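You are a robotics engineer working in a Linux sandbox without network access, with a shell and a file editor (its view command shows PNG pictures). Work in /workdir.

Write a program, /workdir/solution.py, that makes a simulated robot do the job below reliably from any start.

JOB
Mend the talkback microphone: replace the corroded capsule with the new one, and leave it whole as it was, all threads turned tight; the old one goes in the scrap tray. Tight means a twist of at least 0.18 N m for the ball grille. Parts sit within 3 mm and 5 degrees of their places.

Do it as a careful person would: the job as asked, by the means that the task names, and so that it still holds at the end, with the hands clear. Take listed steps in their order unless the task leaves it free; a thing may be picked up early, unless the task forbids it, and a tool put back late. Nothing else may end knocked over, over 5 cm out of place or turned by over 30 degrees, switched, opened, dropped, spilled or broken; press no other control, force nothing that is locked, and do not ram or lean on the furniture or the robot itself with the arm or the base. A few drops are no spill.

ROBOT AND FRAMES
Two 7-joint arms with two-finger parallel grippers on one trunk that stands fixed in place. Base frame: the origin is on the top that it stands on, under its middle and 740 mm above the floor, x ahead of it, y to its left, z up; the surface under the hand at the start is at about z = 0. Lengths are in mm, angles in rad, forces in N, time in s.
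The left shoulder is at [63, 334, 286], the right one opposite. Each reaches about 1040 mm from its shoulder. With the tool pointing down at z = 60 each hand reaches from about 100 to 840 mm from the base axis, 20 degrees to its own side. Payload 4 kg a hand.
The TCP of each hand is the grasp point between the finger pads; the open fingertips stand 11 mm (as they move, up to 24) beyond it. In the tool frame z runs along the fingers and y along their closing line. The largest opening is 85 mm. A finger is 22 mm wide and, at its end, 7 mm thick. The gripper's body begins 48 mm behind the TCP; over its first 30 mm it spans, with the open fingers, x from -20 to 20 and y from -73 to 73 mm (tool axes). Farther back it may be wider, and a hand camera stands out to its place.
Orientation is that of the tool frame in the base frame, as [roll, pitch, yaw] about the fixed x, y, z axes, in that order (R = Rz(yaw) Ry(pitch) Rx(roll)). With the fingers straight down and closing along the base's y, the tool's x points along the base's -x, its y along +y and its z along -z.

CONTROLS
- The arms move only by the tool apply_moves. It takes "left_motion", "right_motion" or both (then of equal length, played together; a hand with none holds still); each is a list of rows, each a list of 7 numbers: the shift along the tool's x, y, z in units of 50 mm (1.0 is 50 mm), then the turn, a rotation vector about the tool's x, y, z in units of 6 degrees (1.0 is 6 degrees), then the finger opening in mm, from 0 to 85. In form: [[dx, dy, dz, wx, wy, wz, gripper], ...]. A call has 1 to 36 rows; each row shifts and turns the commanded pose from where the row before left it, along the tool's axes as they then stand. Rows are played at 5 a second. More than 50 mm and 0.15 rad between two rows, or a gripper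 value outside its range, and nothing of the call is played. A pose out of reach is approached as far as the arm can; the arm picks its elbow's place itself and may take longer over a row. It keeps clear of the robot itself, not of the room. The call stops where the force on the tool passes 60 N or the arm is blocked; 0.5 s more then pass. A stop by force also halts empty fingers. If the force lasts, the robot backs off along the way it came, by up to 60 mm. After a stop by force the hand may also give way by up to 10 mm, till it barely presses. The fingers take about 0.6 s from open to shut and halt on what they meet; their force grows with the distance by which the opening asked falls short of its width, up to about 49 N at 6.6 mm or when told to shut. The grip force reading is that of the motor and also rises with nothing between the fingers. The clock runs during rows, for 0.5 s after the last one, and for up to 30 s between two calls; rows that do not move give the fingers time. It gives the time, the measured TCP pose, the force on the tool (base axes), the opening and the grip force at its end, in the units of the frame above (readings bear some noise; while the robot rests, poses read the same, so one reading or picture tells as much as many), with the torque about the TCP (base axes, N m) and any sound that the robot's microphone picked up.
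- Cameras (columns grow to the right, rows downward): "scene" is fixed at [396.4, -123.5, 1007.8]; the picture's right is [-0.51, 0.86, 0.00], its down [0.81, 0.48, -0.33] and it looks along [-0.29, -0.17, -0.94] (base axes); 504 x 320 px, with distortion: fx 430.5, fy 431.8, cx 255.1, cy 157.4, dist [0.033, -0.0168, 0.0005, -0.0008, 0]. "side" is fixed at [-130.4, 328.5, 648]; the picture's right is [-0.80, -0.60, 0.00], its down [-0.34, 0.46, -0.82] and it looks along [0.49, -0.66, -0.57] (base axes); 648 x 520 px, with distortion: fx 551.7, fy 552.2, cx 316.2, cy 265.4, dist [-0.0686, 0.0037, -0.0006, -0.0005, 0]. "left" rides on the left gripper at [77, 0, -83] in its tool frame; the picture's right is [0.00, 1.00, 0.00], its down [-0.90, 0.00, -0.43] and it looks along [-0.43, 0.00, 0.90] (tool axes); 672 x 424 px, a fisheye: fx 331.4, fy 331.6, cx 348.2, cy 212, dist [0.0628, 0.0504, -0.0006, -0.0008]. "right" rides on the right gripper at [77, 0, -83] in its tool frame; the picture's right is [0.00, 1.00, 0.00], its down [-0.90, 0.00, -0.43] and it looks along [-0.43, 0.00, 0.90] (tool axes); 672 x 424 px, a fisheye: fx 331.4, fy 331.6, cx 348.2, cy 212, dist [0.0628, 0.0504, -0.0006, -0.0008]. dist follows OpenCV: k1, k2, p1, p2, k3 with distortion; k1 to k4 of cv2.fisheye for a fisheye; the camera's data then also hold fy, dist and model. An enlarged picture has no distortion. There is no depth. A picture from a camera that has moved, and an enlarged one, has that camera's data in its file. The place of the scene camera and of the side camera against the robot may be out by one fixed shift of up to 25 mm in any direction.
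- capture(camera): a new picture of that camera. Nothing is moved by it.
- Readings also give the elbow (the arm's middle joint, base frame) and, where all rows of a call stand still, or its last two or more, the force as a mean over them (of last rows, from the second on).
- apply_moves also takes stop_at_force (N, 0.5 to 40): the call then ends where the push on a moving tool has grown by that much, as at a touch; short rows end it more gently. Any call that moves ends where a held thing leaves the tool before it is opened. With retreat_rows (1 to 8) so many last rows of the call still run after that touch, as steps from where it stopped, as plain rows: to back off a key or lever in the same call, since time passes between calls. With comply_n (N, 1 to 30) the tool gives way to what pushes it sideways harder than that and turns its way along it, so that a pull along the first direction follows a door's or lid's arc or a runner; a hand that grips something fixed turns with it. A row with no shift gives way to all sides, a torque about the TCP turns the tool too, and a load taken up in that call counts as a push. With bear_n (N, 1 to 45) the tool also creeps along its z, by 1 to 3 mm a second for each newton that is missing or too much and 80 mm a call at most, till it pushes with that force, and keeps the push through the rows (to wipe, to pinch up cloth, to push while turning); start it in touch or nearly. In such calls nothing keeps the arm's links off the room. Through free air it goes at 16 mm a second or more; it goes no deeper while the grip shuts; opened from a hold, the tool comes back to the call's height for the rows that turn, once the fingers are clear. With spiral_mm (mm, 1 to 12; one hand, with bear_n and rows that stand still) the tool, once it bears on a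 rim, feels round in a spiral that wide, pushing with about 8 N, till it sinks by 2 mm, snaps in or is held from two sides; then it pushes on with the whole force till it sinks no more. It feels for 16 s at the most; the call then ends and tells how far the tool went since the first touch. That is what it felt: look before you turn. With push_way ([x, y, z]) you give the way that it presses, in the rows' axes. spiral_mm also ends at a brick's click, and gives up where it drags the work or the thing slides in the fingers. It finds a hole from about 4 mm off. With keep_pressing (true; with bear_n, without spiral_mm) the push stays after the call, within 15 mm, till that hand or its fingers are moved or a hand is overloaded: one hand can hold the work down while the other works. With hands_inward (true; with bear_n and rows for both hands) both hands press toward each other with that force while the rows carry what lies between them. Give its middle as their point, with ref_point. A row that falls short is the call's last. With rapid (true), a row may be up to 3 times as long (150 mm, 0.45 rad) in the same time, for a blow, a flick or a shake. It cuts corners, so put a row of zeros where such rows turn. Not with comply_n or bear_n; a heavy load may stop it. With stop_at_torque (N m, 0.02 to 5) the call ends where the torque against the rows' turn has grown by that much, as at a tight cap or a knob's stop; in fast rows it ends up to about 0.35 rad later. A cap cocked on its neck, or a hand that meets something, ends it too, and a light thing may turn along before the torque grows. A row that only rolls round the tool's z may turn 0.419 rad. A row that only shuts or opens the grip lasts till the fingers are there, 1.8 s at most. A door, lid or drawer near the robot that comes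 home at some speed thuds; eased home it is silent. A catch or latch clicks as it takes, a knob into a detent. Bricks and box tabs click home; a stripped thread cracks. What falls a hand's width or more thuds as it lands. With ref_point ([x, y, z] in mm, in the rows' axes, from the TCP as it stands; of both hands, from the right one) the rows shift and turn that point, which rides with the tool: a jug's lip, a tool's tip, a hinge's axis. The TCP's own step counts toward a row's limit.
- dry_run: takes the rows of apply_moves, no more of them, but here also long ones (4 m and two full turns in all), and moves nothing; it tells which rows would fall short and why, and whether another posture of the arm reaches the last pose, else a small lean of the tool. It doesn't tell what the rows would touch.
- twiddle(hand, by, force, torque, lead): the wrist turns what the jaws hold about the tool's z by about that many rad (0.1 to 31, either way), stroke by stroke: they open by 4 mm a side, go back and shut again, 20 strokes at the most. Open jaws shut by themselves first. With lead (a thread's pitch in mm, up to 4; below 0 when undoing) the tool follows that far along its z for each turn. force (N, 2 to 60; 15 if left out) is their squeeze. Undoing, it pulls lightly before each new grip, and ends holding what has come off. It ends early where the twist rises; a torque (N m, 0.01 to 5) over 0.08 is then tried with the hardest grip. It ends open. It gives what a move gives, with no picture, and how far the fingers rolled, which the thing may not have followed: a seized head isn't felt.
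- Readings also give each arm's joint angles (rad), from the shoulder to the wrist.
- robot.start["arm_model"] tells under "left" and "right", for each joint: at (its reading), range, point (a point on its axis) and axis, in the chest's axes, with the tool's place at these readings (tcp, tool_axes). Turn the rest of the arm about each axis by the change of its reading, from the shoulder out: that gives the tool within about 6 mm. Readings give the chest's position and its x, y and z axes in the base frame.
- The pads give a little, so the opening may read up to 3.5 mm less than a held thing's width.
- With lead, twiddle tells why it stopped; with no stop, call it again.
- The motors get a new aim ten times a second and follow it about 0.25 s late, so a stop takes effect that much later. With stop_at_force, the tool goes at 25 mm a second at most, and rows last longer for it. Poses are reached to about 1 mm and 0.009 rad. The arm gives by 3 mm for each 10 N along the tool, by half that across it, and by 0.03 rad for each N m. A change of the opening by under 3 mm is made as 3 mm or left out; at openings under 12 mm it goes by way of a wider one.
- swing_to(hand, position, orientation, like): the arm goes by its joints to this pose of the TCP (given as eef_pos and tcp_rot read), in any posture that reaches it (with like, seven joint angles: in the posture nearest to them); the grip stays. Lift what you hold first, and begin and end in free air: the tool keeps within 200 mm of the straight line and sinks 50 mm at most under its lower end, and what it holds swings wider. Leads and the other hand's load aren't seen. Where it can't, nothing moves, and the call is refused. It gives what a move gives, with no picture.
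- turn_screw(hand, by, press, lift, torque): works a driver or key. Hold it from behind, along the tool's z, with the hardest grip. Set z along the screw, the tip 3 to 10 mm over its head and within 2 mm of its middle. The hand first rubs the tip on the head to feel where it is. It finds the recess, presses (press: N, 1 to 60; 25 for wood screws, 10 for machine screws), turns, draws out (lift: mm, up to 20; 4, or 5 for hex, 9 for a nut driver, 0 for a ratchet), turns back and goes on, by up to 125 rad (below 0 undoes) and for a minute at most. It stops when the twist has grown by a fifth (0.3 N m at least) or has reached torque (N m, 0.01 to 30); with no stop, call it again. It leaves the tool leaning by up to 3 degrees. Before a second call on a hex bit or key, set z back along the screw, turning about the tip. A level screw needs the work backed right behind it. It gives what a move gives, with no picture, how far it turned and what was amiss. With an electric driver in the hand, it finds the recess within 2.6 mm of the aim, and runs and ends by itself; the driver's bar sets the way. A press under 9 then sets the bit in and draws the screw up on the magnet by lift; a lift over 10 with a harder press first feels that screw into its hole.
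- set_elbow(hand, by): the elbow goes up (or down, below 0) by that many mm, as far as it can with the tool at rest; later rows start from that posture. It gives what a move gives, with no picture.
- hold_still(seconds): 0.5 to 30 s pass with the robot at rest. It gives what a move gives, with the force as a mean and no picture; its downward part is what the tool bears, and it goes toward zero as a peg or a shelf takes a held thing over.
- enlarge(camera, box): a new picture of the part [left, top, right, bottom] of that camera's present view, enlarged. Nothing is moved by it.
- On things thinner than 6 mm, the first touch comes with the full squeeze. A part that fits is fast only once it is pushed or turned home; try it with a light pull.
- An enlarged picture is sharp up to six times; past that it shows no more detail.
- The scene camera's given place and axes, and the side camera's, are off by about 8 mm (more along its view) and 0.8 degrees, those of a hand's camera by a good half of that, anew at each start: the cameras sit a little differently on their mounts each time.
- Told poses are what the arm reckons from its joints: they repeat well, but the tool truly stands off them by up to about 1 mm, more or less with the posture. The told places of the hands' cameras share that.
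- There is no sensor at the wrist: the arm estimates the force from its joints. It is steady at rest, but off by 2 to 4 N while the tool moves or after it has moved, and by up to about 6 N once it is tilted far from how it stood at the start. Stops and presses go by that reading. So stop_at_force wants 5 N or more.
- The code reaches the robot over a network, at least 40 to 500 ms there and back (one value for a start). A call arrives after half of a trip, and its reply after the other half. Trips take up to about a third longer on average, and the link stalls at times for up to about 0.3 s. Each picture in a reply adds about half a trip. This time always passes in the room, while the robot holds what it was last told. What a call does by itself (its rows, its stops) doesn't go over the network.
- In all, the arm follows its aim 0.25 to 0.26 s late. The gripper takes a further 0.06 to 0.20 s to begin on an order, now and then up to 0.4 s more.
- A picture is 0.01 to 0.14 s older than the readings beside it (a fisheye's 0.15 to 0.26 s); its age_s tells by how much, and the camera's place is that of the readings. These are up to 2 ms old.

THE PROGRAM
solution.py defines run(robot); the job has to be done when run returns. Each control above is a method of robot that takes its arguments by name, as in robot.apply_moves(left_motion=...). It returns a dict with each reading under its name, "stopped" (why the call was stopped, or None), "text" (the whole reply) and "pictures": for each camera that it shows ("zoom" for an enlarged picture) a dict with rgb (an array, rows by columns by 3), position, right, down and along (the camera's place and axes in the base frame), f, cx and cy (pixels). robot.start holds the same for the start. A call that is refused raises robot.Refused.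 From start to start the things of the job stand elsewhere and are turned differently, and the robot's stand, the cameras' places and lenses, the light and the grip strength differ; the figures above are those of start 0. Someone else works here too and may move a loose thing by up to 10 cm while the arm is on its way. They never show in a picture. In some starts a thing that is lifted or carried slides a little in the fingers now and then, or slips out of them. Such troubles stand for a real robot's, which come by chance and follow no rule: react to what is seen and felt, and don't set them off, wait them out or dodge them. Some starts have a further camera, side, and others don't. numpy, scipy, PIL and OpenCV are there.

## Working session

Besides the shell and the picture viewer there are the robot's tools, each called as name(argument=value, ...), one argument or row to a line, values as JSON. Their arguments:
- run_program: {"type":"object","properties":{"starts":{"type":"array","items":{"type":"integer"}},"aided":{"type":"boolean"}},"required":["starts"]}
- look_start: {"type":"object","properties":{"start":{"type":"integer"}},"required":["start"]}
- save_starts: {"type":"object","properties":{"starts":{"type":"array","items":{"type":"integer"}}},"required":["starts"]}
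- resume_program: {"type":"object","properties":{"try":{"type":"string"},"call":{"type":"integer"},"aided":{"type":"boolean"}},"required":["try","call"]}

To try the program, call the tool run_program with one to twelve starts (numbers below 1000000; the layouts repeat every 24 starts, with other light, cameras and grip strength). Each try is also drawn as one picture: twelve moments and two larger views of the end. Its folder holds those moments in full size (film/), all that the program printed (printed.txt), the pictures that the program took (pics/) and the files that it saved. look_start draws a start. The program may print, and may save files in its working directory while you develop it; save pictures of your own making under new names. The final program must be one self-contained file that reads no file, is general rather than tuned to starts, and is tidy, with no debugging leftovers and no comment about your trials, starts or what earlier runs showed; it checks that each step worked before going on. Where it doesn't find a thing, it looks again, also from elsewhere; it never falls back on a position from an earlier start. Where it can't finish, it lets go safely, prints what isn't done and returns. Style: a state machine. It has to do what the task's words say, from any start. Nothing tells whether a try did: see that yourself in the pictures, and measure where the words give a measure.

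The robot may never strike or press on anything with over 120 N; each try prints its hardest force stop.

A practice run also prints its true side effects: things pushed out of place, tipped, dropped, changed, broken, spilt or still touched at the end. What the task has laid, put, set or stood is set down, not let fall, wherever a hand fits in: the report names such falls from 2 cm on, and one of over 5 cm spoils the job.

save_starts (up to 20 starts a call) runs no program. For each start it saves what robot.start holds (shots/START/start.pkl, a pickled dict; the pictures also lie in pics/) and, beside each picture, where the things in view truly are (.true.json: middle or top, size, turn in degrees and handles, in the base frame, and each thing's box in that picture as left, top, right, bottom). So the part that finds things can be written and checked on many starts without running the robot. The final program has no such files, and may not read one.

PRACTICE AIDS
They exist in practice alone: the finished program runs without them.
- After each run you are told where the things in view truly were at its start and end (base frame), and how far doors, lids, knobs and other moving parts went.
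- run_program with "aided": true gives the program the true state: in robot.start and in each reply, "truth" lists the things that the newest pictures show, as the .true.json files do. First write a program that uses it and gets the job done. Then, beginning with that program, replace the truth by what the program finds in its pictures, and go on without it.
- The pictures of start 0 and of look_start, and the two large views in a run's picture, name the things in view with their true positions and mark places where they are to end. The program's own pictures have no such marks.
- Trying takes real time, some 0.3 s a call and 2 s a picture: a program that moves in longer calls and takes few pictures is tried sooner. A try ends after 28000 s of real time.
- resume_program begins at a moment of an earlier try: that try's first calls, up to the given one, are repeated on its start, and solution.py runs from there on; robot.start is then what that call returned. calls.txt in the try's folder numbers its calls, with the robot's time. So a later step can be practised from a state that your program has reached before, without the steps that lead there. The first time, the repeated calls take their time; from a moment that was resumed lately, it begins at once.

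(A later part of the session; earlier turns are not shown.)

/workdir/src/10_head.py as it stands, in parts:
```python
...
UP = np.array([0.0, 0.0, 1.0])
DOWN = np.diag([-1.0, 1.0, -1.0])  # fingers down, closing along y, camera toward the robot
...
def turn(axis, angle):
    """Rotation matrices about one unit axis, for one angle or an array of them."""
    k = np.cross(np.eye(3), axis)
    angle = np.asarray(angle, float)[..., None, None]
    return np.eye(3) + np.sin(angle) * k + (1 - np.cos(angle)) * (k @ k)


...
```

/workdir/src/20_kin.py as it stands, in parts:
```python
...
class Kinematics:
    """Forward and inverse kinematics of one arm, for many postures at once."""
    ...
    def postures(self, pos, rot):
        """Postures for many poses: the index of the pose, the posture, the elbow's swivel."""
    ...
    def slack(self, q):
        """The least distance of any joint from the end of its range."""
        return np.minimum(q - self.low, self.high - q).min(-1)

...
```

```bash
cd /workdir && ls && ls src dev runs && cat src/10_head.py && cat src/20_kin.py
```

```text
dev
mont.py
pics
runs
shots
solution.py
src
start0
tab.py
v
dev:
e1.py
e2.py
e3.py
e4.py
geo.py
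geo2.py
geo3.py
ov.py
pr.sh
xlib.py

runs:
004_start3
005_start3
006_start3
007_start3
008_start3
009_start3
010_start3
011_start3

src:
10_head.py
20_kin.py
"""Replace the corroded capsule of the talkback microphone.

Lengths are in mm, angles in rad and forces in N, all in the robot's base frame.
"""
import math
from dataclasses import dataclass

import cv2
import numpy as np
from scipy.ndimage import map_coordinates
from scipy.optimize import least_squares
from scipy.spatial.transform import Rotation

HANDS = ("left", "right")
UP = np.array([0.0, 0.0, 1.0])
DOWN = np.diag([-1.0, 1.0, -1.0])  # fingers down, closing along y, camera toward the robot

# The microphone, as heights over the bench and radii.
BASE_R, BASE_H = 60.0, 10.0
BOSS_Z, BOSS_R, SOCKET_R = 136.0, 15.0, 7.0
GRILLE_SEAT_Z, GRILLE_H, BALL_UP, BAND_R = 128.0, 56.0, 30.0, 26.5
THREAD_PITCH, THREAD_DEPTH = 1.0, 3.0
# A capsule: a body with a face at one end and a stub at the other.
CAPSULE_R, BODY_H, STUB_H, STUB_R, FACE_R = 11.5, 26.0, 7.0, 6.8, 9.5
CAPSULE_TOP_Z = BOSS_Z + BODY_H
TRAY_SIZE, TRAY_FLOOR = (130.0, 100.0, 25.0), 4.0
BOARD_SIZE = (110.0, 90.0, 14.0)
LEAFLET_W, LEAFLET_H, LEAFLET_D, LEAFLET_LEAN = 420.0, 287.0, 145.0, math.radians(15)


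class Trouble(Exception):
    """A step did not work out; the state machine looks again and decides."""


def unit(v):
    return v / np.linalg.norm(v, axis=-1, keepdims=True)


def turn(axis, angle):
    """Rotation matrices about one unit axis, for one angle or an array of them."""
    k = np.cross(np.eye(3), axis)
    angle = np.asarray(angle, float)[..., None, None]
    return np.eye(3) + np.sin(angle) * k + (1 - np.cos(angle)) * (k @ k)


def heading(angle):
    return np.array([math.cos(angle), math.sin(angle), 0.0])


def wrap(angle):
    return (angle + math.pi) % (2 * math.pi) - math.pi


def at_height(point, z):
    return np.array([point[0], point[1], z], float)


# ---------------------------------------------------------------- arms and the space round them

def finger_reach(opening):
    """How far the fingertips stand beyond the TCP at this opening."""
    return math.sqrt(57.5 ** 2 - (opening / 2 - 5.7) ** 2) - 33.0


def hand_balls(opening):
    """The hand, as balls (x, y, z, radius) in the tool frame."""
    y, tip = opening / 2, finger_reach(opening)
    finger = [(8, y + 3.5, tip - 3.5, 4), (0, y + 3.5, tip - 3.5, 4), (7, y + 5, tip - 12, 6),
              (5, y + 7, tip - 23, 8), (5, y + 9, tip - 35, 10), (8, y + 19, tip - 50, 13),
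              (8, (y + 72) / 2, tip / 2 - 60, 13), (8, 54, -74, 13), (0, 24, -68, 21)]
    balls = {(sx * x, sy * y, z, r) for x, y, z, r in finger for sx in (-1, 1) for sy in (-1, 1)}
    rest = [(0, 0, -95, 40), (0, 0, -130, 42), (0, 0, -170, 47), (0, 0, -215, 47), (0, 0, -260, 50),
            (55, 0, -98, 16), (82, 0, -92, 25), (58, 24, -160, 28), (58, -24, -160, 28)]
    return np.array(sorted(balls) + rest, float)


class Kinematics:
    """Forward and inverse kinematics of one arm, for many postures at once."""

    def __init__(self, model, chest):
        axes, points = unit(np.array(model["axis"], float)), np.array(model["point"]) + chest
        rot, shift = np.eye(3), np.zeros(3)
        self.axes, self.points = np.zeros((7, 3)), np.zeros((7, 3))
        for i in range(7):
            self.axes[i], self.points[i] = rot @ axes[i], rot @ points[i] + shift
            back = turn(axes[i], -model["at"][i])
            shift, rot = shift + rot @ (points[i] - back @ points[i]), rot @ back
        self.tcp = rot @ (np.array(model["tcp"]) + chest) + shift
        self.tool = Rotation.from_matrix(rot @ np.array(model["tool_axes"]).T).as_matrix()
        self.low, self.high = np.array(model["range"], float).T
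        self.shoulder = at_height(self.points[0], self.points[1, 2])
        self.upper, self.fore, self.hand = np.diff([*self.points[1::2, 2], self.tcp[2]])

    def forward(self, q):
        """Joint points, joint axes, TCP and tool axes for postures q (n by 7)."""
        rot, shift = np.broadcast_to(np.eye(3), (len(q), 3, 3)), np.zeros((len(q), 3))
        points, axes = [], []
        for i in range(7):
            points.append(rot @ self.points[i] + shift)
            axes.append(rot @ self.axes[i])
            rot = rot @ turn(self.axes[i], q[:, i])
            shift = points[-1] - rot @ self.points[i]
        return np.stack(points, 1), np.stack(axes, 1), rot @ self.tcp + shift, rot @ self.tool

    def follow(self, q, pos, rot, steps=5):
        """The postures nearest to q that reach the poses, and whether they do."""
        for step in range(steps + 1):
            points, axes, tcp, tool = self.forward(q)
            twist = Rotation.from_matrix(rot @ tool.transpose(0, 2, 1)).as_rotvec()
            error = np.concatenate([(pos - tcp) / 300, twist], 1)
            if step == steps:
                return q, np.abs(error).max(1) < 3e-3
            jac = np.concatenate([np.cross(axes, tcp[:, None] - points) / 300, axes], 2)
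            gram = jac.transpose(0, 2, 1) @ jac + 1e-3 * np.eye(6)
            q = q + np.clip((jac @ np.linalg.solve(gram, error[..., None]))[..., 0], -0.4, 0.4)

    def postures(self, pos, rot):
        """Postures for many poses: the index of the pose, the posture, the elbow's swivel."""
        swivels = np.radians(np.arange(-100, 101, 20))
        line = pos - self.hand * rot[:, :, 2] - self.shoulder
        span = np.linalg.norm(line, axis=1)
        bend = (span ** 2 - self.upper ** 2 - self.fore ** 2) / (2 * self.upper * self.fore)
        index = np.repeat(np.flatnonzero(np.abs(bend) < 0.99), len(swivels))
        swivel = np.resize(swivels, len(index))
        line, span, bend = line[index], span[index, None], np.arccos(bend[index])
        along = line / span
        side = unit(np.cross(UP, along) + [1e-9, 0, 0])
        out = np.cos(swivel)[:, None] * np.cross(along, side) + np.sin(swivel)[:, None] * side
        run = (self.upper ** 2 - self.fore ** 2 + span ** 2) / (2 * span)
        upper = unit(run * along + np.sqrt(self.upper ** 2 - run ** 2) * out)
        hinge = unit(np.cross(upper, line))
        elbow = np.stack([np.cross(hinge, upper), hinge, upper], 2)
        wrist = (elbow @ turn(np.eye(3)[1], bend)).transpose(0, 2, 1) @ rot[index] @ self.tool.T

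        def euler(m, sign):
            return np.stack([np.arctan2(sign * m[:, 1, 2], sign * m[:, 0, 2]),
                             sign * np.arccos(np.clip(m[:, 2, 2], -1, 1)),
                             np.arctan2(sign * m[:, 2, 1], -sign * m[:, 2, 0])], 1)

        q = np.concatenate([np.column_stack([euler(elbow, a), bend, euler(wrist, b)])
                            for a in (1, -1) for b in (1, -1)]) * np.sign(self.axes.sum(1))
        keep = self.slack(q) > 0.05
        return np.tile(index, 4)[keep], q[keep], np.tile(swivel, 4)[keep]

    def slack(self, q):
        """The least distance of any joint from the end of its range."""
        return np.minimum(q - self.low, self.high - q).min(-1)

    def balls(self, q, hand):
        """Middles (n by k by 3) and radii of the balls that cover the arm and the hand."""
        points, _, tcp, tool = self.forward(q)
        shoulder, elbow, wrist = points[:, 1], points[:, 3], points[:, 5]
        links = [shoulder + (elbow - shoulder) * t for t in (0.25, 0.45, 0.65, 0.83, 1.0)]
        links += [elbow + (wrist - elbow) * t for t in (0.2, 0.4, 0.6, 0.8, 1.0)]
        radii = [60, 52, 52, 62, 72, 60, 48, 44, 52, 58]
        middles = np.concatenate([np.stack(links, 1), place_balls(hand, tcp, tool)], 1)
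        return middles, np.concatenate([radii, hand[:, 3]])


def place_balls(hand, pos, rot):
    return pos[:, None] + hand[:, :3] @ rot.transpose(0, 2, 1)


def pillar(middle, radius, top):
    """An obstacle is a function from points to their distance from it. This one is upright."""
    def distance(p):
        side = np.hypot(p[..., 0] - middle[0], p[..., 1] - middle[1]) - radius
        return np.maximum(side, p[..., 2] - top)
    return distance


def block(middle, yaw, size):
    def distance(p):
        local = np.abs((p - at_height(middle, 0)) @ turn(UP, yaw))
        return (local - [size[0] / 2, size[1] / 2, size[2]]).max(-1)
    return distance


def rod(start, end, radius):
    start, line = np.array(start, float), np.subtract(end, start)

    def distance(p):
        share = np.clip(((p - start) * line).sum(-1) / (line * line).sum(-1), 0, 1)
        return np.linalg.norm(p - start - share[..., None] * line, axis=-1) - radius
    return distance


def leaflet_and_beyond(foot, yaw):
    """The leaning leaflet (foot: middle of its lower edge) and the workbench behind it."""
    def distance(p):
        x, y, z = np.moveaxis((p - at_height(foot, 0)) @ turn(UP, yaw), -1, 0)
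        face = z * math.sin(LEAFLET_LEAN) - x * math.cos(LEAFLET_LEAN)
        sheet = np.maximum(np.maximum(face, np.abs(y) - LEAFLET_W / 2), z - LEAFLET_H)
        bench = np.maximum(LEAFLET_D - 25 - x, z - 190)
        return np.minimum(np.minimum(sheet, bench), np.maximum(LEAFLET_D + 110 - x, z - 620))
    return distance


def bench_top(p):
    return p[..., 2]


TRUNK = [pillar((0, 0), 55, 100), block((-18, 0), 0, (195, 56, 130)),
         rod((-17, 0, 120), (-190, 0, 800), 30)]


def clearance(middles, radii, obstacles):
    """The least gap between each set of balls and the obstacles."""
    return np.min([(obstacle(middles) - radii).min(-1) for obstacle in obstacles], axis=0)


def find_path(start, goal, free, low, high, rng):
    """A short chain of postures between two, found by growing two trees toward each other."""
    def passable(a, b):
        return free(np.linspace(a, b, 3 + int(np.abs(a - b).max() / 0.03))).all()

    def grow(tree, target):
        """Extend the tree toward the target as far as the way is free."""
        near = min(tree, key=lambda chain: np.abs(chain[-1] - target).sum())
        steps = np.linspace(near[-1], target, 3 + int(np.abs(near[-1] - target).max() / 0.03))
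        count = np.argmin(np.append(free(steps), False))
        if count < len(steps):
            count -= 2
        if count > 2:
            tree.append(near + [steps[count - 1]])
        return tree[-1], count == len(steps)

    if passable(start, goal):
        return [start, goal]
    trees = [[[start]], [[goal]]]
    for attempt in range(300):
        mine, other = trees[attempt % 2], trees[1 - attempt % 2]
        middle = start + (goal - start) * rng.random()
        chain, _ = grow(mine, np.clip(middle + rng.normal(0, 0.3 + attempt / 200, 7), low, high))
        rest, joined = grow(other, chain[-1])
        if joined:
            path = (chain + rest[-2::-1])[::1 - 2 * (attempt % 2)]
            for _ in range(40):
                if len(path) > 2:
                    i, j = sorted(rng.choice(len(path) - 1, 2, replace=False))
                    a, b = (path[k] + (path[k + 1] - path[k]) * rng.random() for k in (i, j))
                    if passable(a, b):
                        path = path[:i + 1] + [a, b] + path[j + 1:]
            short = [start]
            while len(path) > 1:
                last = next((k for k in range(len(path) - 1, 1, -1)
                             if passable(path[0], path[k])), 1)
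                path = path[last:]
                short.append(path[0])
            return short
    return None
```

```bash
cd /workdir && cat dev/xlib.py && cat dev/pr.sh && cat dev/e4.py && cat tab.py && cat mont.py
```

```text
import numpy as np, math, cv2
from scipy.spatial.transform import Rotation as Rot
np.set_printoptions(precision=2,suppress=True,linewidth=200)
DOWN=np.array([[-1.,0,0],[0,1,0],[0,0,-1]])
def rz(a): return Rot.from_euler('z',a).as_matrix()
def ry(a): return Rot.from_euler('y',a).as_matrix()
def rx(a): return Rot.from_euler('x',a).as_matrix()
class X:
    def __init__(s,robot):
        s.r=robot; s.last=dict(robot.start); s.g={h:min(85,robot.start[h+'_gripper_width']) for h in('left','right')}; s.T={}; s.upd(robot.start)
    def upd(s,r):
        for t in r.get('truth') or []: s.T[t['name']]=t
        s.last.update(r); return r
    def pose(s,h): return np.array(s.last[h+'_eef_pos'],float),Rot.from_euler('xyz',s.last[h+'_tcp_rot']).as_matrix()
    def show(s,h,tag,r):
        L=s.last
        extra=[l for l in r['text'].split('\n') if not l.startswith(('left_','right_','chest','time_s'))]
        print(tag,'t',L['time_s'],'p',L[h+'_eef_pos'],'rot',L[h+'_tcp_rot'],'F',L[h+'_ft_force'],'T',L[h+'_torque'],'w',L[h+'_gripper_width'],'gf',L[h+'_finger_force'],'q',L[h+'_joint angles'],'stop',r['stopped'],extra,list(r.get('pictures',{})))
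    def rows(s,h,p,R=None,g=None,step=40,rstep=0.13):
        p0,R0=s.pose(h)
        if R is None: R=R0
        if g is not None: s.g[h]=g
        w=Rot.from_matrix(R0.T@R).as_rotvec(); d=np.array(p,float)-p0
        n=max(1,math.ceil(np.linalg.norm(d)/step),math.ceil(np.linalg.norm(w)/rstep))
        out=[];Rc=R0
        for i in range(n):
            out.append([*map(float,Rc.T@d/n/50),*map(float,w/n/math.radians(6)),float(s.g[h])]); Rc=Rc@Rot.from_rotvec(w/n).as_matrix()
        return out
    def move(s,h,p,R=None,g=None,step=40,rstep=0.13,tag='move',**kw):
        rows=s.rows(h,p,R,g,step,rstep)
        for i in range(0,len(rows),36):
            r=s.upd(s.r.apply_moves(**{h+'_motion':rows[i:i+36]},**kw)); s.show(h,tag,r)
            if r['stopped']: break
        return r
    def grip(s,h,g):
        s.g[h]=g
        r=s.upd(s.r.apply_moves(**{h+'_motion':[[0,0,0,0,0,0,g]]*3})); s.show(h,'grip',r); return r
    def call(s,h,name,**kw):
        r=s.upd(getattr(s.r,name)(**kw)); s.show(h,name,r); return r
    def cap(s,c): return s.upd(s.r.capture(camera=c))['pictures'][c]
    def truth(s,*names):
        for n in names: print('   TRUTH',s.T.get(n))
    def zoom(s,c,pic,P,size):
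        uv=project(pic,P); d=np.linalg.norm(np.array(P)-pic['position']); k=size/2*pic['f']/d
        H,W=pic['rgb'].shape[:2]
        box=[max(0,uv[0]-k),max(0,uv[1]-k),min(W,uv[0]+k),min(H,uv[1]+k)]
        if box[2]-box[0]<8 or box[3]-box[1]<8: return None
        return s.upd(s.r.enlarge(camera=c,box=[int(b) for b in box]))['pictures']['zoom']
def project(pic,P):
    v=np.array(P,float)-pic['position']; x,y,z=v@pic['right'],v@pic['down'],v@pic['along']
    k=pic.get('dist')
    if pic.get('model')=='fisheye':
        r=math.hypot(x,y)+1e-9; th=math.atan2(r,z); td=th*(1+k[0]*th**2+k[1]*th**4+k[2]*th**6+k[3]*th**8); a,b=x/r*td,y/r*td
    else:
        a,b=x/z,y/z
        if k is not None:
            r2=a*a+b*b; f=1+k[0]*r2+k[1]*r2*r2; a,b=a*f,b*f
    return np.array([pic['f']*a+pic['cx'],pic.get('fy',pic['f'])*b+pic['cy']])
R=${1:-$(ls -d /workdir/runs/* | tail -1)}; echo $R; cat $R/printed.txt | sed 's/ q \[[^]]*\]//; s/"\(right\|left\) joints allow[^"]*"//; s/ stop None//; s/\[\] \[\]//' | cut -c1-300
def run(robot):
    x=X(robot); h='left'; x.g[h]=10
    c=np.array([255,150,150.]); side=x.cap('side')
    x.move(h,[254.5,149.5,185],DOWN,step=10)
    x.move(h,[254.5,149.5,178],DOWN,step=3)
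    x.zoom('side',side,c,100); x.truth('ball grille')
    r=x.upd(robot.apply_moves(left_motion=[[0,0,1/50,0,0,0,10]]*15,stop_at_force=6)); x.show(h,'touch',r)
    x.zoom('side',side,c,100); x.truth('ball grille')
    for i in range(5):
        r=x.call(h,'twiddle',hand=h,by=6.28,force=25,lead=1.0,torque=0.25)
        x.zoom('side',side,c-[0,0,50],220); x.truth('ball grille','talkback microphone')
        if r['stopped']: break
    x.grip(h,10)
    for i in range(14):
        r=x.upd(robot.apply_moves(left_motion=[[0,0,0,0,0,.3,10]]+[[0,0,0,0,0,0,10]]*2)); x.show(h,'turn',r)
        if i%3==1: x.zoom('side',side,c-[0,0,50],220); x.truth('ball grille','talkback microphone')
    for i in range(14):
        r=x.upd(robot.apply_moves(left_motion=[[0,0,0,0,0,-.3,10]]+[[0,0,0,0,0,0,10]]*2)); x.show(h,'back',r)
        if i%3==1: x.zoom('side',side,c-[0,0,50],220); x.truth('ball grille','talkback microphone')
import pickle,json,glob,os,sys
for s in sorted(int(x) for x in os.listdir('shots')):
    d=pickle.load(open(f'shots/{s}/start.pkl','rb'))
    T={}
    for f in glob.glob(f'shots/{s}/pics/*.true.json'):
        for t in json.load(open(f))['things']: T[t['name']]=t
    print('==',s,list(d['pictures']),'L',d['left_eef_pos'],'R',d['right_eef_pos'],'chest',d['chest position'], 'scene', d['pictures']['scene']['position'], d['pictures']['scene']['rgb'].shape)
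    for n in ['new capsule','ball grille','scrap tray','capsule board','microphone leaflet']:
        t=T.get(n)
        print('   ',n,t and (t['centre'],t['size'],t['yaw'],t['tilt']))
    if len(sys.argv)>1: print('    ',[n for n in T])
import sys,cv2,numpy as np
def mont(files,out,cols=3,w=None,labels=None):
    ims=[cv2.imread(f) if isinstance(f,str) else f for f in files]
    w=w or max(i.shape[1] for i in ims)
    ims=[cv2.resize(i,(w,int(i.shape[0]*w/i.shape[1])),interpolation=cv2.INTER_AREA if i.shape[1]>w else cv2.INTER_CUBIC) for i in ims]
    h=max(i.shape[0] for i in ims)
    rows=(len(ims)+cols-1)//cols
    M=np.zeros((rows*h,cols*w,3),np.uint8)
    for k,i in enumerate(ims):
        lab=labels[k] if labels else (files[k][-32:] if isinstance(files[k],str) else str(k))
        cv2.putText(i,lab,(3,14),0,0.45,(0,0,0),3);cv2.putText(i,lab,(3,14),0,0.45,(0,255,255),1)
        M[k//cols*h:k//cols*h+i.shape[0],k%cols*w:k%cols*w+w]=i
    cv2.imwrite(out,M)
if __name__=='__main__':
    mont(sys.argv[4:],sys.argv[1],int(sys.argv[2]),int(sys.argv[3]) or None)
```

View /workdir/start0/pics/000_scene.png

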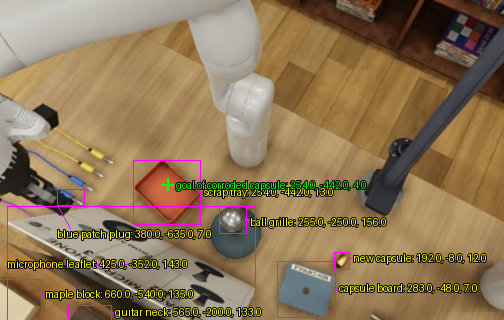

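View /workdir/start0/pics/000_side.png

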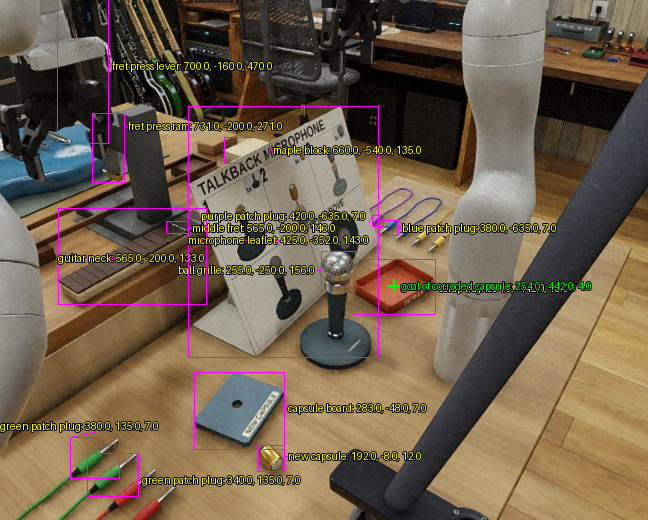

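```bash
cd /workdir && python3 tab.py | cut -c1-200 | head -150; ls runs/*/pics | head -100
```

```text
== 0 ['scene', 'right', 'left', 'side'] L [542.9, -22.7, 338.1] R [397.0, -485.5, 396.7] chest [-0.1, -0.3, 285.8] scene [ 396.4 -123.5 1007.8] (320, 504, 3)
    new capsule ([192.0, -8.0, 12.0], [23.0, 23.0, 33.0], -13.0, 90)
    ball grille ([255.0, -250.0, 156.0], [53.0, 53.0, 56.0], -90.0, 0)
    scrap tray ([254.0, -442.0, 13.0], [130.0, 100.0, 25.0], -102.0, 0)
    capsule board ([283.0, -48.0, 7.0], [110.0, 90.0, 14.0], -78.0, 0)
    microphone leaflet ([425.0, -352.0, 143.0], [420.0, 145.0, 287.0], -87.0, 0)
== 2 ['scene', 'right', 'left', 'side'] L [308.4, 342.1, 428.4] R [375.2, 19.7, 349.1] chest [0.1, -0.1, 285.8] scene [132.6 433.3 990.2] (320, 504, 3)
    new capsule ([303.0, 526.0, 12.0], [23.0, 23.0, 33.0], 134.0, 90)
    ball grille ([255.0, 250.0, 156.0], [53.0, 53.0, 56.0], -90.0, 0)
    scrap tray ([221.0, 59.0, 13.0], [130.0, 100.0, 25.0], -89.0, 0)
    capsule board None
    microphone leaflet ([415.0, 308.0, 143.0], [420.0, 145.0, 287.0], -91.0, 0)
== 3 ['scene', 'right', 'left', 'side'] L [368.0, 507.6, 357.7] R [374.7, 31.9, 300.8] chest [0.0, -0.1, 285.9] scene [ -38.6   78.7 1000.1] (320, 504, 3)
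    new capsule ([197.0, 270.0, 12.0], [23.0, 23.0, 33.0], 2.0, 90)
    ball grille ([255.0, 150.0, 156.0], [53.0, 53.0, 56.0], -90.0, 0)
    scrap tray ([210.0, -46.0, 13.0], [130.0, 100.0, 25.0], -85.0, 0)
    capsule board ([267.0, 358.0, 7.0], [110.0, 90.0, 14.0], -97.0, 0)
    microphone leaflet ([430.0, 204.0, 143.0], [420.0, 145.0, 287.0], -89.0, 0)
== 4 ['scene', 'right', 'left', 'side'] L [390.2, 491.6, 410.6] R [456.1, 55.1, 368.4] chest [-0.2, 0.2, 285.8] scene [ 41.3 120.6 964.9] (320, 504, 3)
    new capsule ([335.0, 365.0, 12.0], [23.0, 23.0, 33.0], 137.0, 90)
    ball grille ([255.0, 250.0, 156.0], [53.0, 53.0, 56.0], -90.0, 0)
    scrap tray ([234.0, 56.0, 13.0], [130.0, 100.0, 25.0], -76.0, 0)
    capsule board ([255.0, 460.0, 7.0], [110.0, 90.0, 14.0], -90.0, 0)
    microphone leaflet ([428.0, 215.0, 143.0], [420.0, 145.0, 287.0], -92.0, 0)
== 5 ['scene', 'right', 'left', 'side'] L [353.4, 518.1, 345.4] R [376.3, 7.3, 301.5] chest [-0.1, 0.1, 286.0] scene [-59.6 109.7 958. ] (320, 504, 3)
    new capsule ([320.0, 524.0, 12.0], [23.0, 23.0, 33.0], -112.0, 90)
    ball grille ([255.0, 250.0, 156.0], [53.0, 53.0, 56.0], -90.0, 0)
    scrap tray ([233.0, 59.0, 13.0], [130.0, 100.0, 25.0], -84.0, 0)
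    capsule board ([236.0, 447.0, 7.0], [110.0, 90.0, 14.0], -90.0, 0)
    microphone leaflet ([419.0, 222.0, 143.0], [420.0, 145.0, 287.0], -93.0, 0)
== 6 ['scene', 'right', 'left', 'side'] L [419.5, 466.2, 414.9] R [376.4, 20.5, 301.3] chest [-0.1, -0.2, 285.8] scene [ 162.7  -41.8 1019.4] (320, 504, 3)
    new capsule ([226.0, 326.0, 12.0], [23.0, 23.0, 33.0], 29.0, 90)
    ball grille ([205.0, 200.0, 156.0], [53.0, 53.0, 56.0], -90.0, 0)
    scrap tray ([163.0, 1.0, 13.0], [130.0, 100.0, 25.0], -113.0, 0)
    capsule board None
    microphone leaflet ([366.0, 220.0, 143.0], [420.0, 145.0, 287.0], -87.0, 0)
== 7 ['scene', 'right', 'left', 'side'] L [367.6, 542.0, 322.8] R [376.2, 12.2, 301.3] chest [0.0, 0.2, 285.8] scene [376.5 234.8 990.2] (320, 504, 3)
    new capsule ([277.0, 466.0, 12.0], [23.0, 23.0, 33.0], -179.0, 90)
    ball grille ([205.0, 200.0, 156.0], [53.0, 53.0, 56.0], -90.0, 0)
    scrap tray ([204.0, 3.0, 13.0], [130.0, 100.0, 25.0], -63.0, 0)
    capsule board None
    microphone leaflet ([383.0, 226.0, 143.0], [420.0, 145.0, 287.0], -90.0, 0)
== 8 ['scene', 'right', 'left', 'side'] L [382.7, 497.5, 413.1] R [376.0, 6.8, 300.8] chest [0.0, 0.2, 285.7] scene [ 210.5  177.  1014.9] (320, 504, 3)
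    new capsule ([315.0, 551.0, 12.0], [23.0, 23.0, 33.0], 3.0, 90)
    ball grille ([255.0, 250.0, 156.0], [53.0, 53.0, 56.0], -90.0, 0)
    scrap tray ([222.0, 56.0, 13.0], [130.0, 100.0, 25.0], -75.0, 0)
    capsule board None
    microphone leaflet ([427.0, 256.0, 143.0], [420.0, 145.0, 287.0], -91.0, 0)
== 9 ['scene', 'right', 'left', 'side'] L [61.9, 676.8, 428.7] R [374.6, 35.5, 340.0] chest [-0.0, 0.0, 285.7] scene [ 406.6  246.3 1003.4] (320, 504, 3)
    new capsule ([179.0, 463.0, 12.0], [23.0, 23.0, 33.0], -165.0, 90)
    ball grille ([255.0, 250.0, 156.0], [53.0, 53.0, 56.0], -90.0, 0)
    scrap tray ([230.0, 54.0, 13.0], [130.0, 100.0, 25.0], -85.0, 0)
    capsule board None
    microphone leaflet ([426.0, 367.0, 143.0], [420.0, 145.0, 287.0], -88.0, 0)
== 10 ['scene', 'right', 'left', 'side'] L [388.2, 515.7, 371.1] R [369.7, 69.4, 414.4] chest [-0.1, -0.1, 285.9] scene [ 103.6  104.1 1021.8] (320, 504, 3)
    new capsule ([247.0, 312.0, 12.0], [23.0, 23.0, 33.0], -174.0, 90)
    ball grille ([205.0, 200.0, 156.0], [53.0, 53.0, 56.0], -90.0, 0)
    scrap tray None
    capsule board ([208.0, 412.0, 7.0], [110.0, 90.0, 14.0], -88.0, 0)
    microphone leaflet ([369.0, 219.0, 143.0], [420.0, 145.0, 287.0], -93.0, 0)
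== 12 ['scene', 'right', 'left', 'side'] L [170.2, 662.4, 412.9] R [458.9, 30.8, 360.5] chest [-0.0, 0.1, 285.8] scene [ 418.9  473.5 1006.5] (320, 504, 3)
    new capsule ([204.0, 553.0, 12.0], [23.0, 23.0, 33.0], -152.0, 90)
    ball grille ([255.0, 250.0, 156.0], [53.0, 53.0, 56.0], -90.0, 0)
    scrap tray None
    capsule board None
    microphone leaflet ([415.0, 251.0, 143.0], [420.0, 145.0, 287.0], -88.0, 0)
== 13 ['scene', 'right', 'left', 'side'] L [454.0, 509.4, 330.0] R [372.0, 52.9, 380.6] chest [0.0, -0.1, 285.8] scene [327.  193.3 999.4] (320, 504, 3)
    new capsule ([319.0, 559.0, 12.0], [23.0, 23.0, 33.0], 3.0, 90)
    ball grille ([255.0, 250.0, 156.0], [53.0, 53.0, 56.0], -90.0, 0)
    scrap tray ([239.0, 53.0, 13.0], [130.0, 100.0, 25.0], -76.0, 0)
    capsule board ([241.0, 457.0, 7.0], [110.0, 90.0, 14.0], -97.0, 0)
    microphone leaflet ([426.0, 232.0, 143.0], [420.0, 145.0, 287.0], -89.0, 0)
== 14 ['scene', 'right', 'left', 'side'] L [389.0, 574.3, 391.7] R [374.5, 29.4, 336.4] chest [0.1, 0.2, 285.7] scene [ 139.6  122.2 1020. ] (320, 504, 3)
    new capsule ([225.0, 545.0, 12.0], [23.0, 23.0, 33.0], -124.0, 90)
    ball grille ([255.0, 250.0, 156.0], [53.0, 53.0, 56.0], -90.0, 0)
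    scrap tray ([251.0, 56.0, 13.0], [130.0, 100.0, 25.0], -111.0, 0)
    capsule board None
    microphone leaflet ([413.0, 219.0, 143.0], [420.0, 145.0, 287.0], -91.0, 0)
== 15 ['scene', 'right', 'left', 'side'] L [397.1, 513.6, 372.5] R [374.7, 34.0, 300.5] chest [-0.1, -0.0, 285.8] scene [109.2  80.2 986.2] (320, 504, 3)
    new capsule ([284.0, 556.0, 12.0], [23.0, 23.0, 33.0], -61.0, 90)
    ball grille ([255.0, 250.0, 156.0], [53.0, 53.0, 56.0], -90.0, 0)
    scrap tray ([220.0, 54.0, 13.0], [130.0, 100.0, 25.0], -112.0, 0)
    capsule board None
    microphone leaflet ([419.0, 263.0, 143.0], [420.0, 145.0, 287.0], -88.0, 0)
== 16 ['scene', 'right', 'left', 'side'] L [386.2, 557.0, 358.0] R [374.2, 37.1, 300.1] chest [0.1, 0.2, 285.8] scene [398.6 314.1 978.8] (320, 504, 3)
    new capsule ([241.0, 551.0, 12.0], [23.0, 23.0, 33.0], -153.0, 90)
    ball grille ([255.0, 250.0, 156.0], [53.0, 53.0, 56.0], -90.0, 0)
    scrap tray ([211.0, 59.0, 13.0], [130.0, 100.0, 25.0], -101.0, 0)
    capsule board None
    microphone leaflet ([428.0, 293.0, 143.0], [420.0, 145.0, 287.0], -91.0, 0)
== 17 ['scene', 'right', 'left', 'side'] L [430.4, 455.5, 412.5] R [374.2, 38.1, 301.2] chest [-0.1, 0.1, 285.8] scene [193.8  56.7 974.1] (320, 504, 3)
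    new capsule ([236.0, 522.0, 12.0], [23.0, 23.0, 33.0], 172.0, 90)
    ball grille ([255.0, 250.0, 156.0], [53.0, 53.0, 56.0], -90.0, 0)
    scrap tray ([206.0, 52.0, 13.0], [130.0, 100.0, 25.0], -70.0, 0)
    capsule board None
    microphone leaflet ([413.0, 225.0, 143.0], [420.0, 145.0, 287.0], -88.0, 0)
== 18 ['scene', 'right', 'left', 'side'] L [359.0, 407.5, 412.3] R [370.8, 63.4, 420.0] chest [0.0, -0.1, 285.8] scene [-61.6 103.9 943.9] (320, 504, 3)
    new capsule ([321.0, 464.0, 12.0], [23.0, 23.0, 33.0], 38.0, 90)
    ball grille ([255.0, 250.0, 156.0], [53.0, 53.0, 56.0], -90.0, 0)
    scrap tray ([236.0, 56.0, 13.0], [130.0, 100.0, 25.0], -98.0, 0)
    capsule board ([237.0, 443.0, 7.0], [110.0, 90.0, 14.0], -74.0, 0)
    microphone leaflet ([434.0, 250.0, 143.0], [420.0, 145.0, 287.0], -90.0, 0)
== 19 ['scene', 'right', 'left', 'side'] L [372.8, 548.1, 405.4] R [458.4, 37.1, 367.3] chest [0.0, -0.1, 285.8] scene [114.3  99.3 976.8] (320, 504, 3)
    new capsule ([320.0, 464.0, 12.0], [23.0, 23.0, 33.0], 169.0, 90)
    ball grille ([255.0, 250.0, 156.0], [53.0, 53.0, 56.0], -90.0, 0)
    scrap tray None
    capsule board None
    microphone leaflet ([430.0, 266.0, 143.0], [420.0, 145.0, 287.0], -91.0, 0)
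== 20 ['scene', 'right', 'left', 'side'] L [168.0, 662.7, 387.2] R [372.5, 53.3, 301.3] chest [-0.1, -0.0, 285.8] scene [-158.6  346.4  984.8] (320, 504, 3)
    new capsule ([193.0, 553.0, 12.0], [23.0, 23.0, 33.0], 50.0, 90)
    ball grille ([255.0, 250.0, 156.0], [53.0, 53.0, 56.0], -90.0, 0)
    scrap tray ([241.0, 43.0, 13.0], [130.0, 100.0, 25.0], -61.0, 0)
    capsule board None
    microphone leaflet ([430.0, 355.0, 143.0], [420.0, 145.0, 287.0], -90.0, 0)
== 21 ['scene', 'right', 'left', 'side'] L [62.3, 676.6, 429.0] R [375.1, 29.3, 301.3] chest [-0.0, -0.1, 285.7] scene [ 257.9  217.9 1032.9] (320, 504, 3)
    new capsule ([191.0, 460.0, 12.0], [23.0, 23.0, 33.0], -167.0, 90)
    ball grille ([255.0, 250.0, 156.0], [53.0, 53.0, 56.0], -90.0, 0)
    scrap tray ([237.0, 59.0, 13.0], [130.0, 100.0, 25.0], -93.0, 0)
    capsule board None
    microphone leaflet ([419.0, 252.0, 143.0], [420.0, 145.0, 287.0], -90.0, 0)
== 22 ['scene', 'right', 'left', 'side'] L [378.7, 498.9, 387.8] R [375.5, 23.0, 357.3] chest [-0.1, 0.1, 285.8] scene [-115.5  114.   954.9] (320, 504, 3)
    new capsule ([307.0, 395.0, 12.0], [23.0, 23.0, 33.0], 27.0, 90)
    ball grille ([255.0, 250.0, 156.0], [53.0, 53.0, 56.0], -90.0, 0)
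    scrap tray ([193.0, 55.0, 13.0], [130.0, 100.0, 25.0], -59.0, 0)
    capsule board ([257.0, 452.0, 7.0], [110.0, 90.0, 14.0], -71.0, 0)
    microphone leaflet ([428.0, 260.0, 143.0], [420.0, 145.0, 287.0], -89.0, 0)
== 23 ['scene', 'right', 'left', 'side'] L [397.0, 424.5, 371.9] R [453.2, 80.1, 355.8] chest [0.1, 0.1, 285.7] scene [123.4  -3.5 949.1] (320, 504, 3)
    new capsule ([294.0, 544.0, 12.0], [23.0, 23.0, 33.0], 1.0, 90)
    ball grille ([255.0, 250.0, 156.0], [53.0, 53.0, 56.0], -90.0, 0)
    scrap tray ([215.0, 55.0, 13.0], [130.0, 100.0, 25.0], -70.0, 0)
    capsule board ([243.0, 444.0, 7.0], [110.0, 90.0, 14.0], -76.0, 0)
    microphone leaflet ([417.0, 222.0, 143.0], [420.0, 145.0, 287.0], -91.0, 0)
== 24 ['scene', 'right', 'left', 'side'] L [459.4, -17.3, 380.1] R [402.9, -480.4, 332.8] chest [-0.1, -0.2, 285.7] scene [253.9 -74.4 999.3] (320, 504, 3)
    new capsule ([192.0, -8.0, 12.0], [23.0, 23.0, 33.0], -13.0, 90)
    ball grille ([255.0, -250.0, 156.0], [53.0, 53.0, 56.0], -90.0, 0)
    scrap tray ([254.0, -442.0, 13.0], [130.0, 100.0, 25.0], -102.0, 0)
    capsule board None
    microphone leaflet ([425.0, -352.0, 143.0], [420.0, 145.0, 287.0], -87.0, 0)
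== 25 ['scene', 'right', 'left', 'side'] L [367.8, 507.9, 420.8] R [370.2, 68.0, 417.1] chest [0.1, -0.1, 285.9] scene [-98.2 110.2 976.2] (320, 504, 3)
    new capsule ([318.0, 430.0, 12.0], [23.0, 23.0, 33.0], 73.0, 90)
    ball grille ([255.0, 250.0, 156.0], [53.0, 53.0, 56.0], -90.0, 0)
    scrap tray ([195.0, 54.0, 13.0], [130.0, 100.0, 25.0], -123.0, 0)
    capsule board ([214.0, 443.0, 7.0], [110.0, 90.0, 14.0], -99.0, 0)
    microphone leaflet ([432.0, 262.0, 143.0], [420.0, 145.0, 287.0], -91.0, 0)
== 26 ['scene', 'right', 'left', 'side'] L [418.0, 467.0, 397.3] R [369.1, 72.4, 417.6] chest [0.1, 0.0, 285.6] scene [102.   16.5 951.3] (320, 504, 3)
    new capsule ([303.0, 526.0, 12.0], [23.0, 23.0, 33.0], 134.0, 90)
    ball grille ([255.0, 250.0, 156.0], [53.0, 53.0, 56.0], -90.0, 0)
    scrap tray ([221.0, 59.0, 13.0], [130.0, 100.0, 25.0], -89.0, 0)
    capsule board ([197.0, 440.0, 7.0], [110.0, 90.0, 14.0], -119.0, 0)
    microphone leaflet ([415.0, 308.0, 143.0], [420.0, 145.0, 287.0], -90.0, 0)
runs/004_start3/pics:
000_left.json
000_left.png
000_right.json
000_right.png
000_scene.json
000_scene.png
000_side.json
000_side.png
001_zoom.json
001_zoom.png
002_zoom.json
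002_zoom.png
003_zoom.json
003_zoom.png
004_zoom.json
004_zoom.png
005_zoom.json
005_zoom.png
006_zoom.json
006_zoom.png
007_zoom.json
007_zoom.png
008_zoom.json
008_zoom.png
009_zoom.json
009_zoom.png

runs/005_start3/pics:
000_left.json
000_left.png
000_right.json
000_right.png
000_scene.json
000_scene.png
000_side.json
000_side.png
003_left.json
003_left.png
005_zoom.json
005_zoom.png
008_zoom.json
008_zoom.png
011_zoom.json
011_zoom.png
014_zoom.json
014_zoom.png
017_zoom.json
017_zoom.png
020_zoom.json
020_zoom.png
023_zoom.json
023_zoom.png
026_zoom.json
026_zoom.png
028_left.json
028_left.png
029_zoom.json
029_zoom.png

runs/006_start3/pics:
029_side.json
029_side.png
034_right.json
034_right.png
035_zoom.json
035_zoom.png
038_zoom.json
038_zoom.png
040_zoom.json
040_zoom.png
055_zoom.json
055_zoom.png
057_right.json
057_right.png
058_zoom.json
058_zoom.png
059_zoom.json
059_zoom.png
060_zoom.json
060_zoom.png

runs/007_start3/pics:
059_side.json
059_side.png
079_zoom.json
079_zoom.png
085_zoom.json
085_zoom.png
100_zoom.json
100_zoom.png

runs/008_start3/pics:
060_side.json
060_side.png
080_zoom.json
080_zoom.png
128_zoom.json
128_zoom.png
```

```bash
cd /workdir && sed -i 's/math.radians(15)/math.radians(20)/' src/10_head.py && sed -i 's/(82, 0, -92, 25)/(84, 0, -97, 27)/' src/20_kin.py && python3 -c "
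import pickle
d=pickle.load(open('shots/3/start.pkl','rb'))
for h in ('left','right'):
    m=d['arm_model'][h]; print(m['range'], m['at'], d[h+'_joint angles'])
print([k for k in d])
print(d['text'])
"
cat > dev/e5.py <<'EOF'
def run(robot):
    import time
    np.set_printoptions(precision=3,suppress=True,linewidth=200)
    st=robot.start
    for h,sgn in (('left',1),('right',-1)):
        K=Kinematics(st['arm_model'][h],np.array(st['chest position']))
        q=np.array(st[h+'_joint angles'])
        for pos,rot in [((200,200*sgn,450),DOWN),((250,250*sgn,430),turn(UP,1.5)@DOWN),((250,250*sgn,430),turn(UP,3.1)@DOWN),((255,150*sgn,400),turn(UP,-1.5*sgn)@turn(np.eye(3)[1],-1.2)@DOWN),((255,150*sgn,400),turn(UP,1.5*sgn)@turn(np.eye(3)[1],-1.2)@DOWN),((150,700*sgn,430),DOWN)]:
            pos=np.array(pos,float)
            i,qs,sw=K.postures(pos[None],rot[None])
            if not len(qs): print('none'); continue
            qs=qs+np.round((q-qs)/(2*np.pi))*2*np.pi*np.array([1,0,1,0,1,0,1])
            ok=K.slack(qs)>0.05
            k=np.argmin(np.abs(qs-q).sum(1)+np.abs(sw)+100*~ok)
            t=time.time()
            try:
                r=robot.swing_to(hand=h,position=pos.tolist(),orientation=Rotation.from_matrix(rot).as_euler('xyz').tolist(),like=qs[k].tolist())
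            except robot.Refused as e:
                print('REFUSED',e,qs[k]); continue
            q0=q; q=np.array(r[h+'_joint angles'])
            print(h,'t',r['time_s'],'real %.1f'%(time.time()-t),'asked',qs[k],'got',q,'maxmove',np.abs(q-q0).max(),'pos',r[h+'_eef_pos'],r['stopped'])
            print('    ',[l for l in r['text'].split('\n') if not l.startswith(('left_','right_','chest','time_s'))])
        r=robot.dry_run(**{h+'_motion':[[0,0,2,0,0,0,85],[0,-8*sgn,2,0,0,0,85]]}); print(r['text'],[k for k in r])
EOF
cat src/10_head.py src/20_kin.py dev/e5.py > solution.py
```

```text
[[-3.05433, 3.05433], [-2.19911, 2.19911], [-3.05433, 3.05433], [0.03491, 2.53073], [-3.05433, 3.05433], [-2.04204, 2.04204], [-3.05433, 3.05433]] [-0.09425, 0.10158, 0.49044, 1.59785, -0.04887, 1.45613, -2.55411] [-0.094, 0.101, 0.49, 1.599, -0.049, 1.456, -2.553]
[[-3.05433, 3.05433], [-2.19911, 2.19911], [-3.05433, 3.05433], [0.03491, 2.53073], [-3.05433, 3.05433], [-2.04204, 2.04204], [-3.05433, 3.05433]] [0.86743, 0.41731, 0.02339, 1.34513, -0.00925, 1.37864, 2.29842] [0.867, 0.417, 0.023, 1.346, -0.009, 1.379, 2.299]
['stopped', 'text', 'time_s', 'left_eef_pos', 'left_tcp_rot', 'left_ft_force', 'left_torque', 'left_gripper_width', 'left_finger_force', 'left_joint angles', 'left_elbow', 'right_eef_pos', 'right_tcp_rot', 'right_ft_force', 'right_torque', 'right_gripper_width', 'right_finger_force', 'right_joint angles', 'right_elbow', 'chest position', 'chest axes', 'pictures', 'arm_model']
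time_s: 0.0
left_eef_pos: [368.0, 507.6, 357.7]
left_tcp_rot: [-3.14, -0.002, 3.141]
left_ft_force: [0.0, -0.2, -0.1]
left_torque: [0.05, -0.02, 0.02]
left_gripper_width: 85.2
left_finger_force: 0.0
left_joint angles: [-0.094, 0.101, 0.49, 1.599, -0.049, 1.456, -2.553]
left_elbow: [104.8, 340.1, 703.8]
right_eef_pos: [374.7, 31.9, 300.8]
right_tcp_rot: [-3.142, 0.0, -3.142]
right_ft_force: [0.3, 0.2, -0.2]
right_torque: [-0.02, 0.01, 0.01]
right_gripper_width: 85.2
right_finger_force: 0.1
right_joint angles: [0.867, 0.417, 0.023, 1.346, -0.009, 1.379, 2.299]
right_elbow: [174.2, -203.1, 670.0]
chest position: [0.0, -0.1, 285.9]
chest axes: [[1.0, -0.0004, 0.0], [0.0004, 1.0, 0.0], [0.0, 0.0, 1.0]]
```

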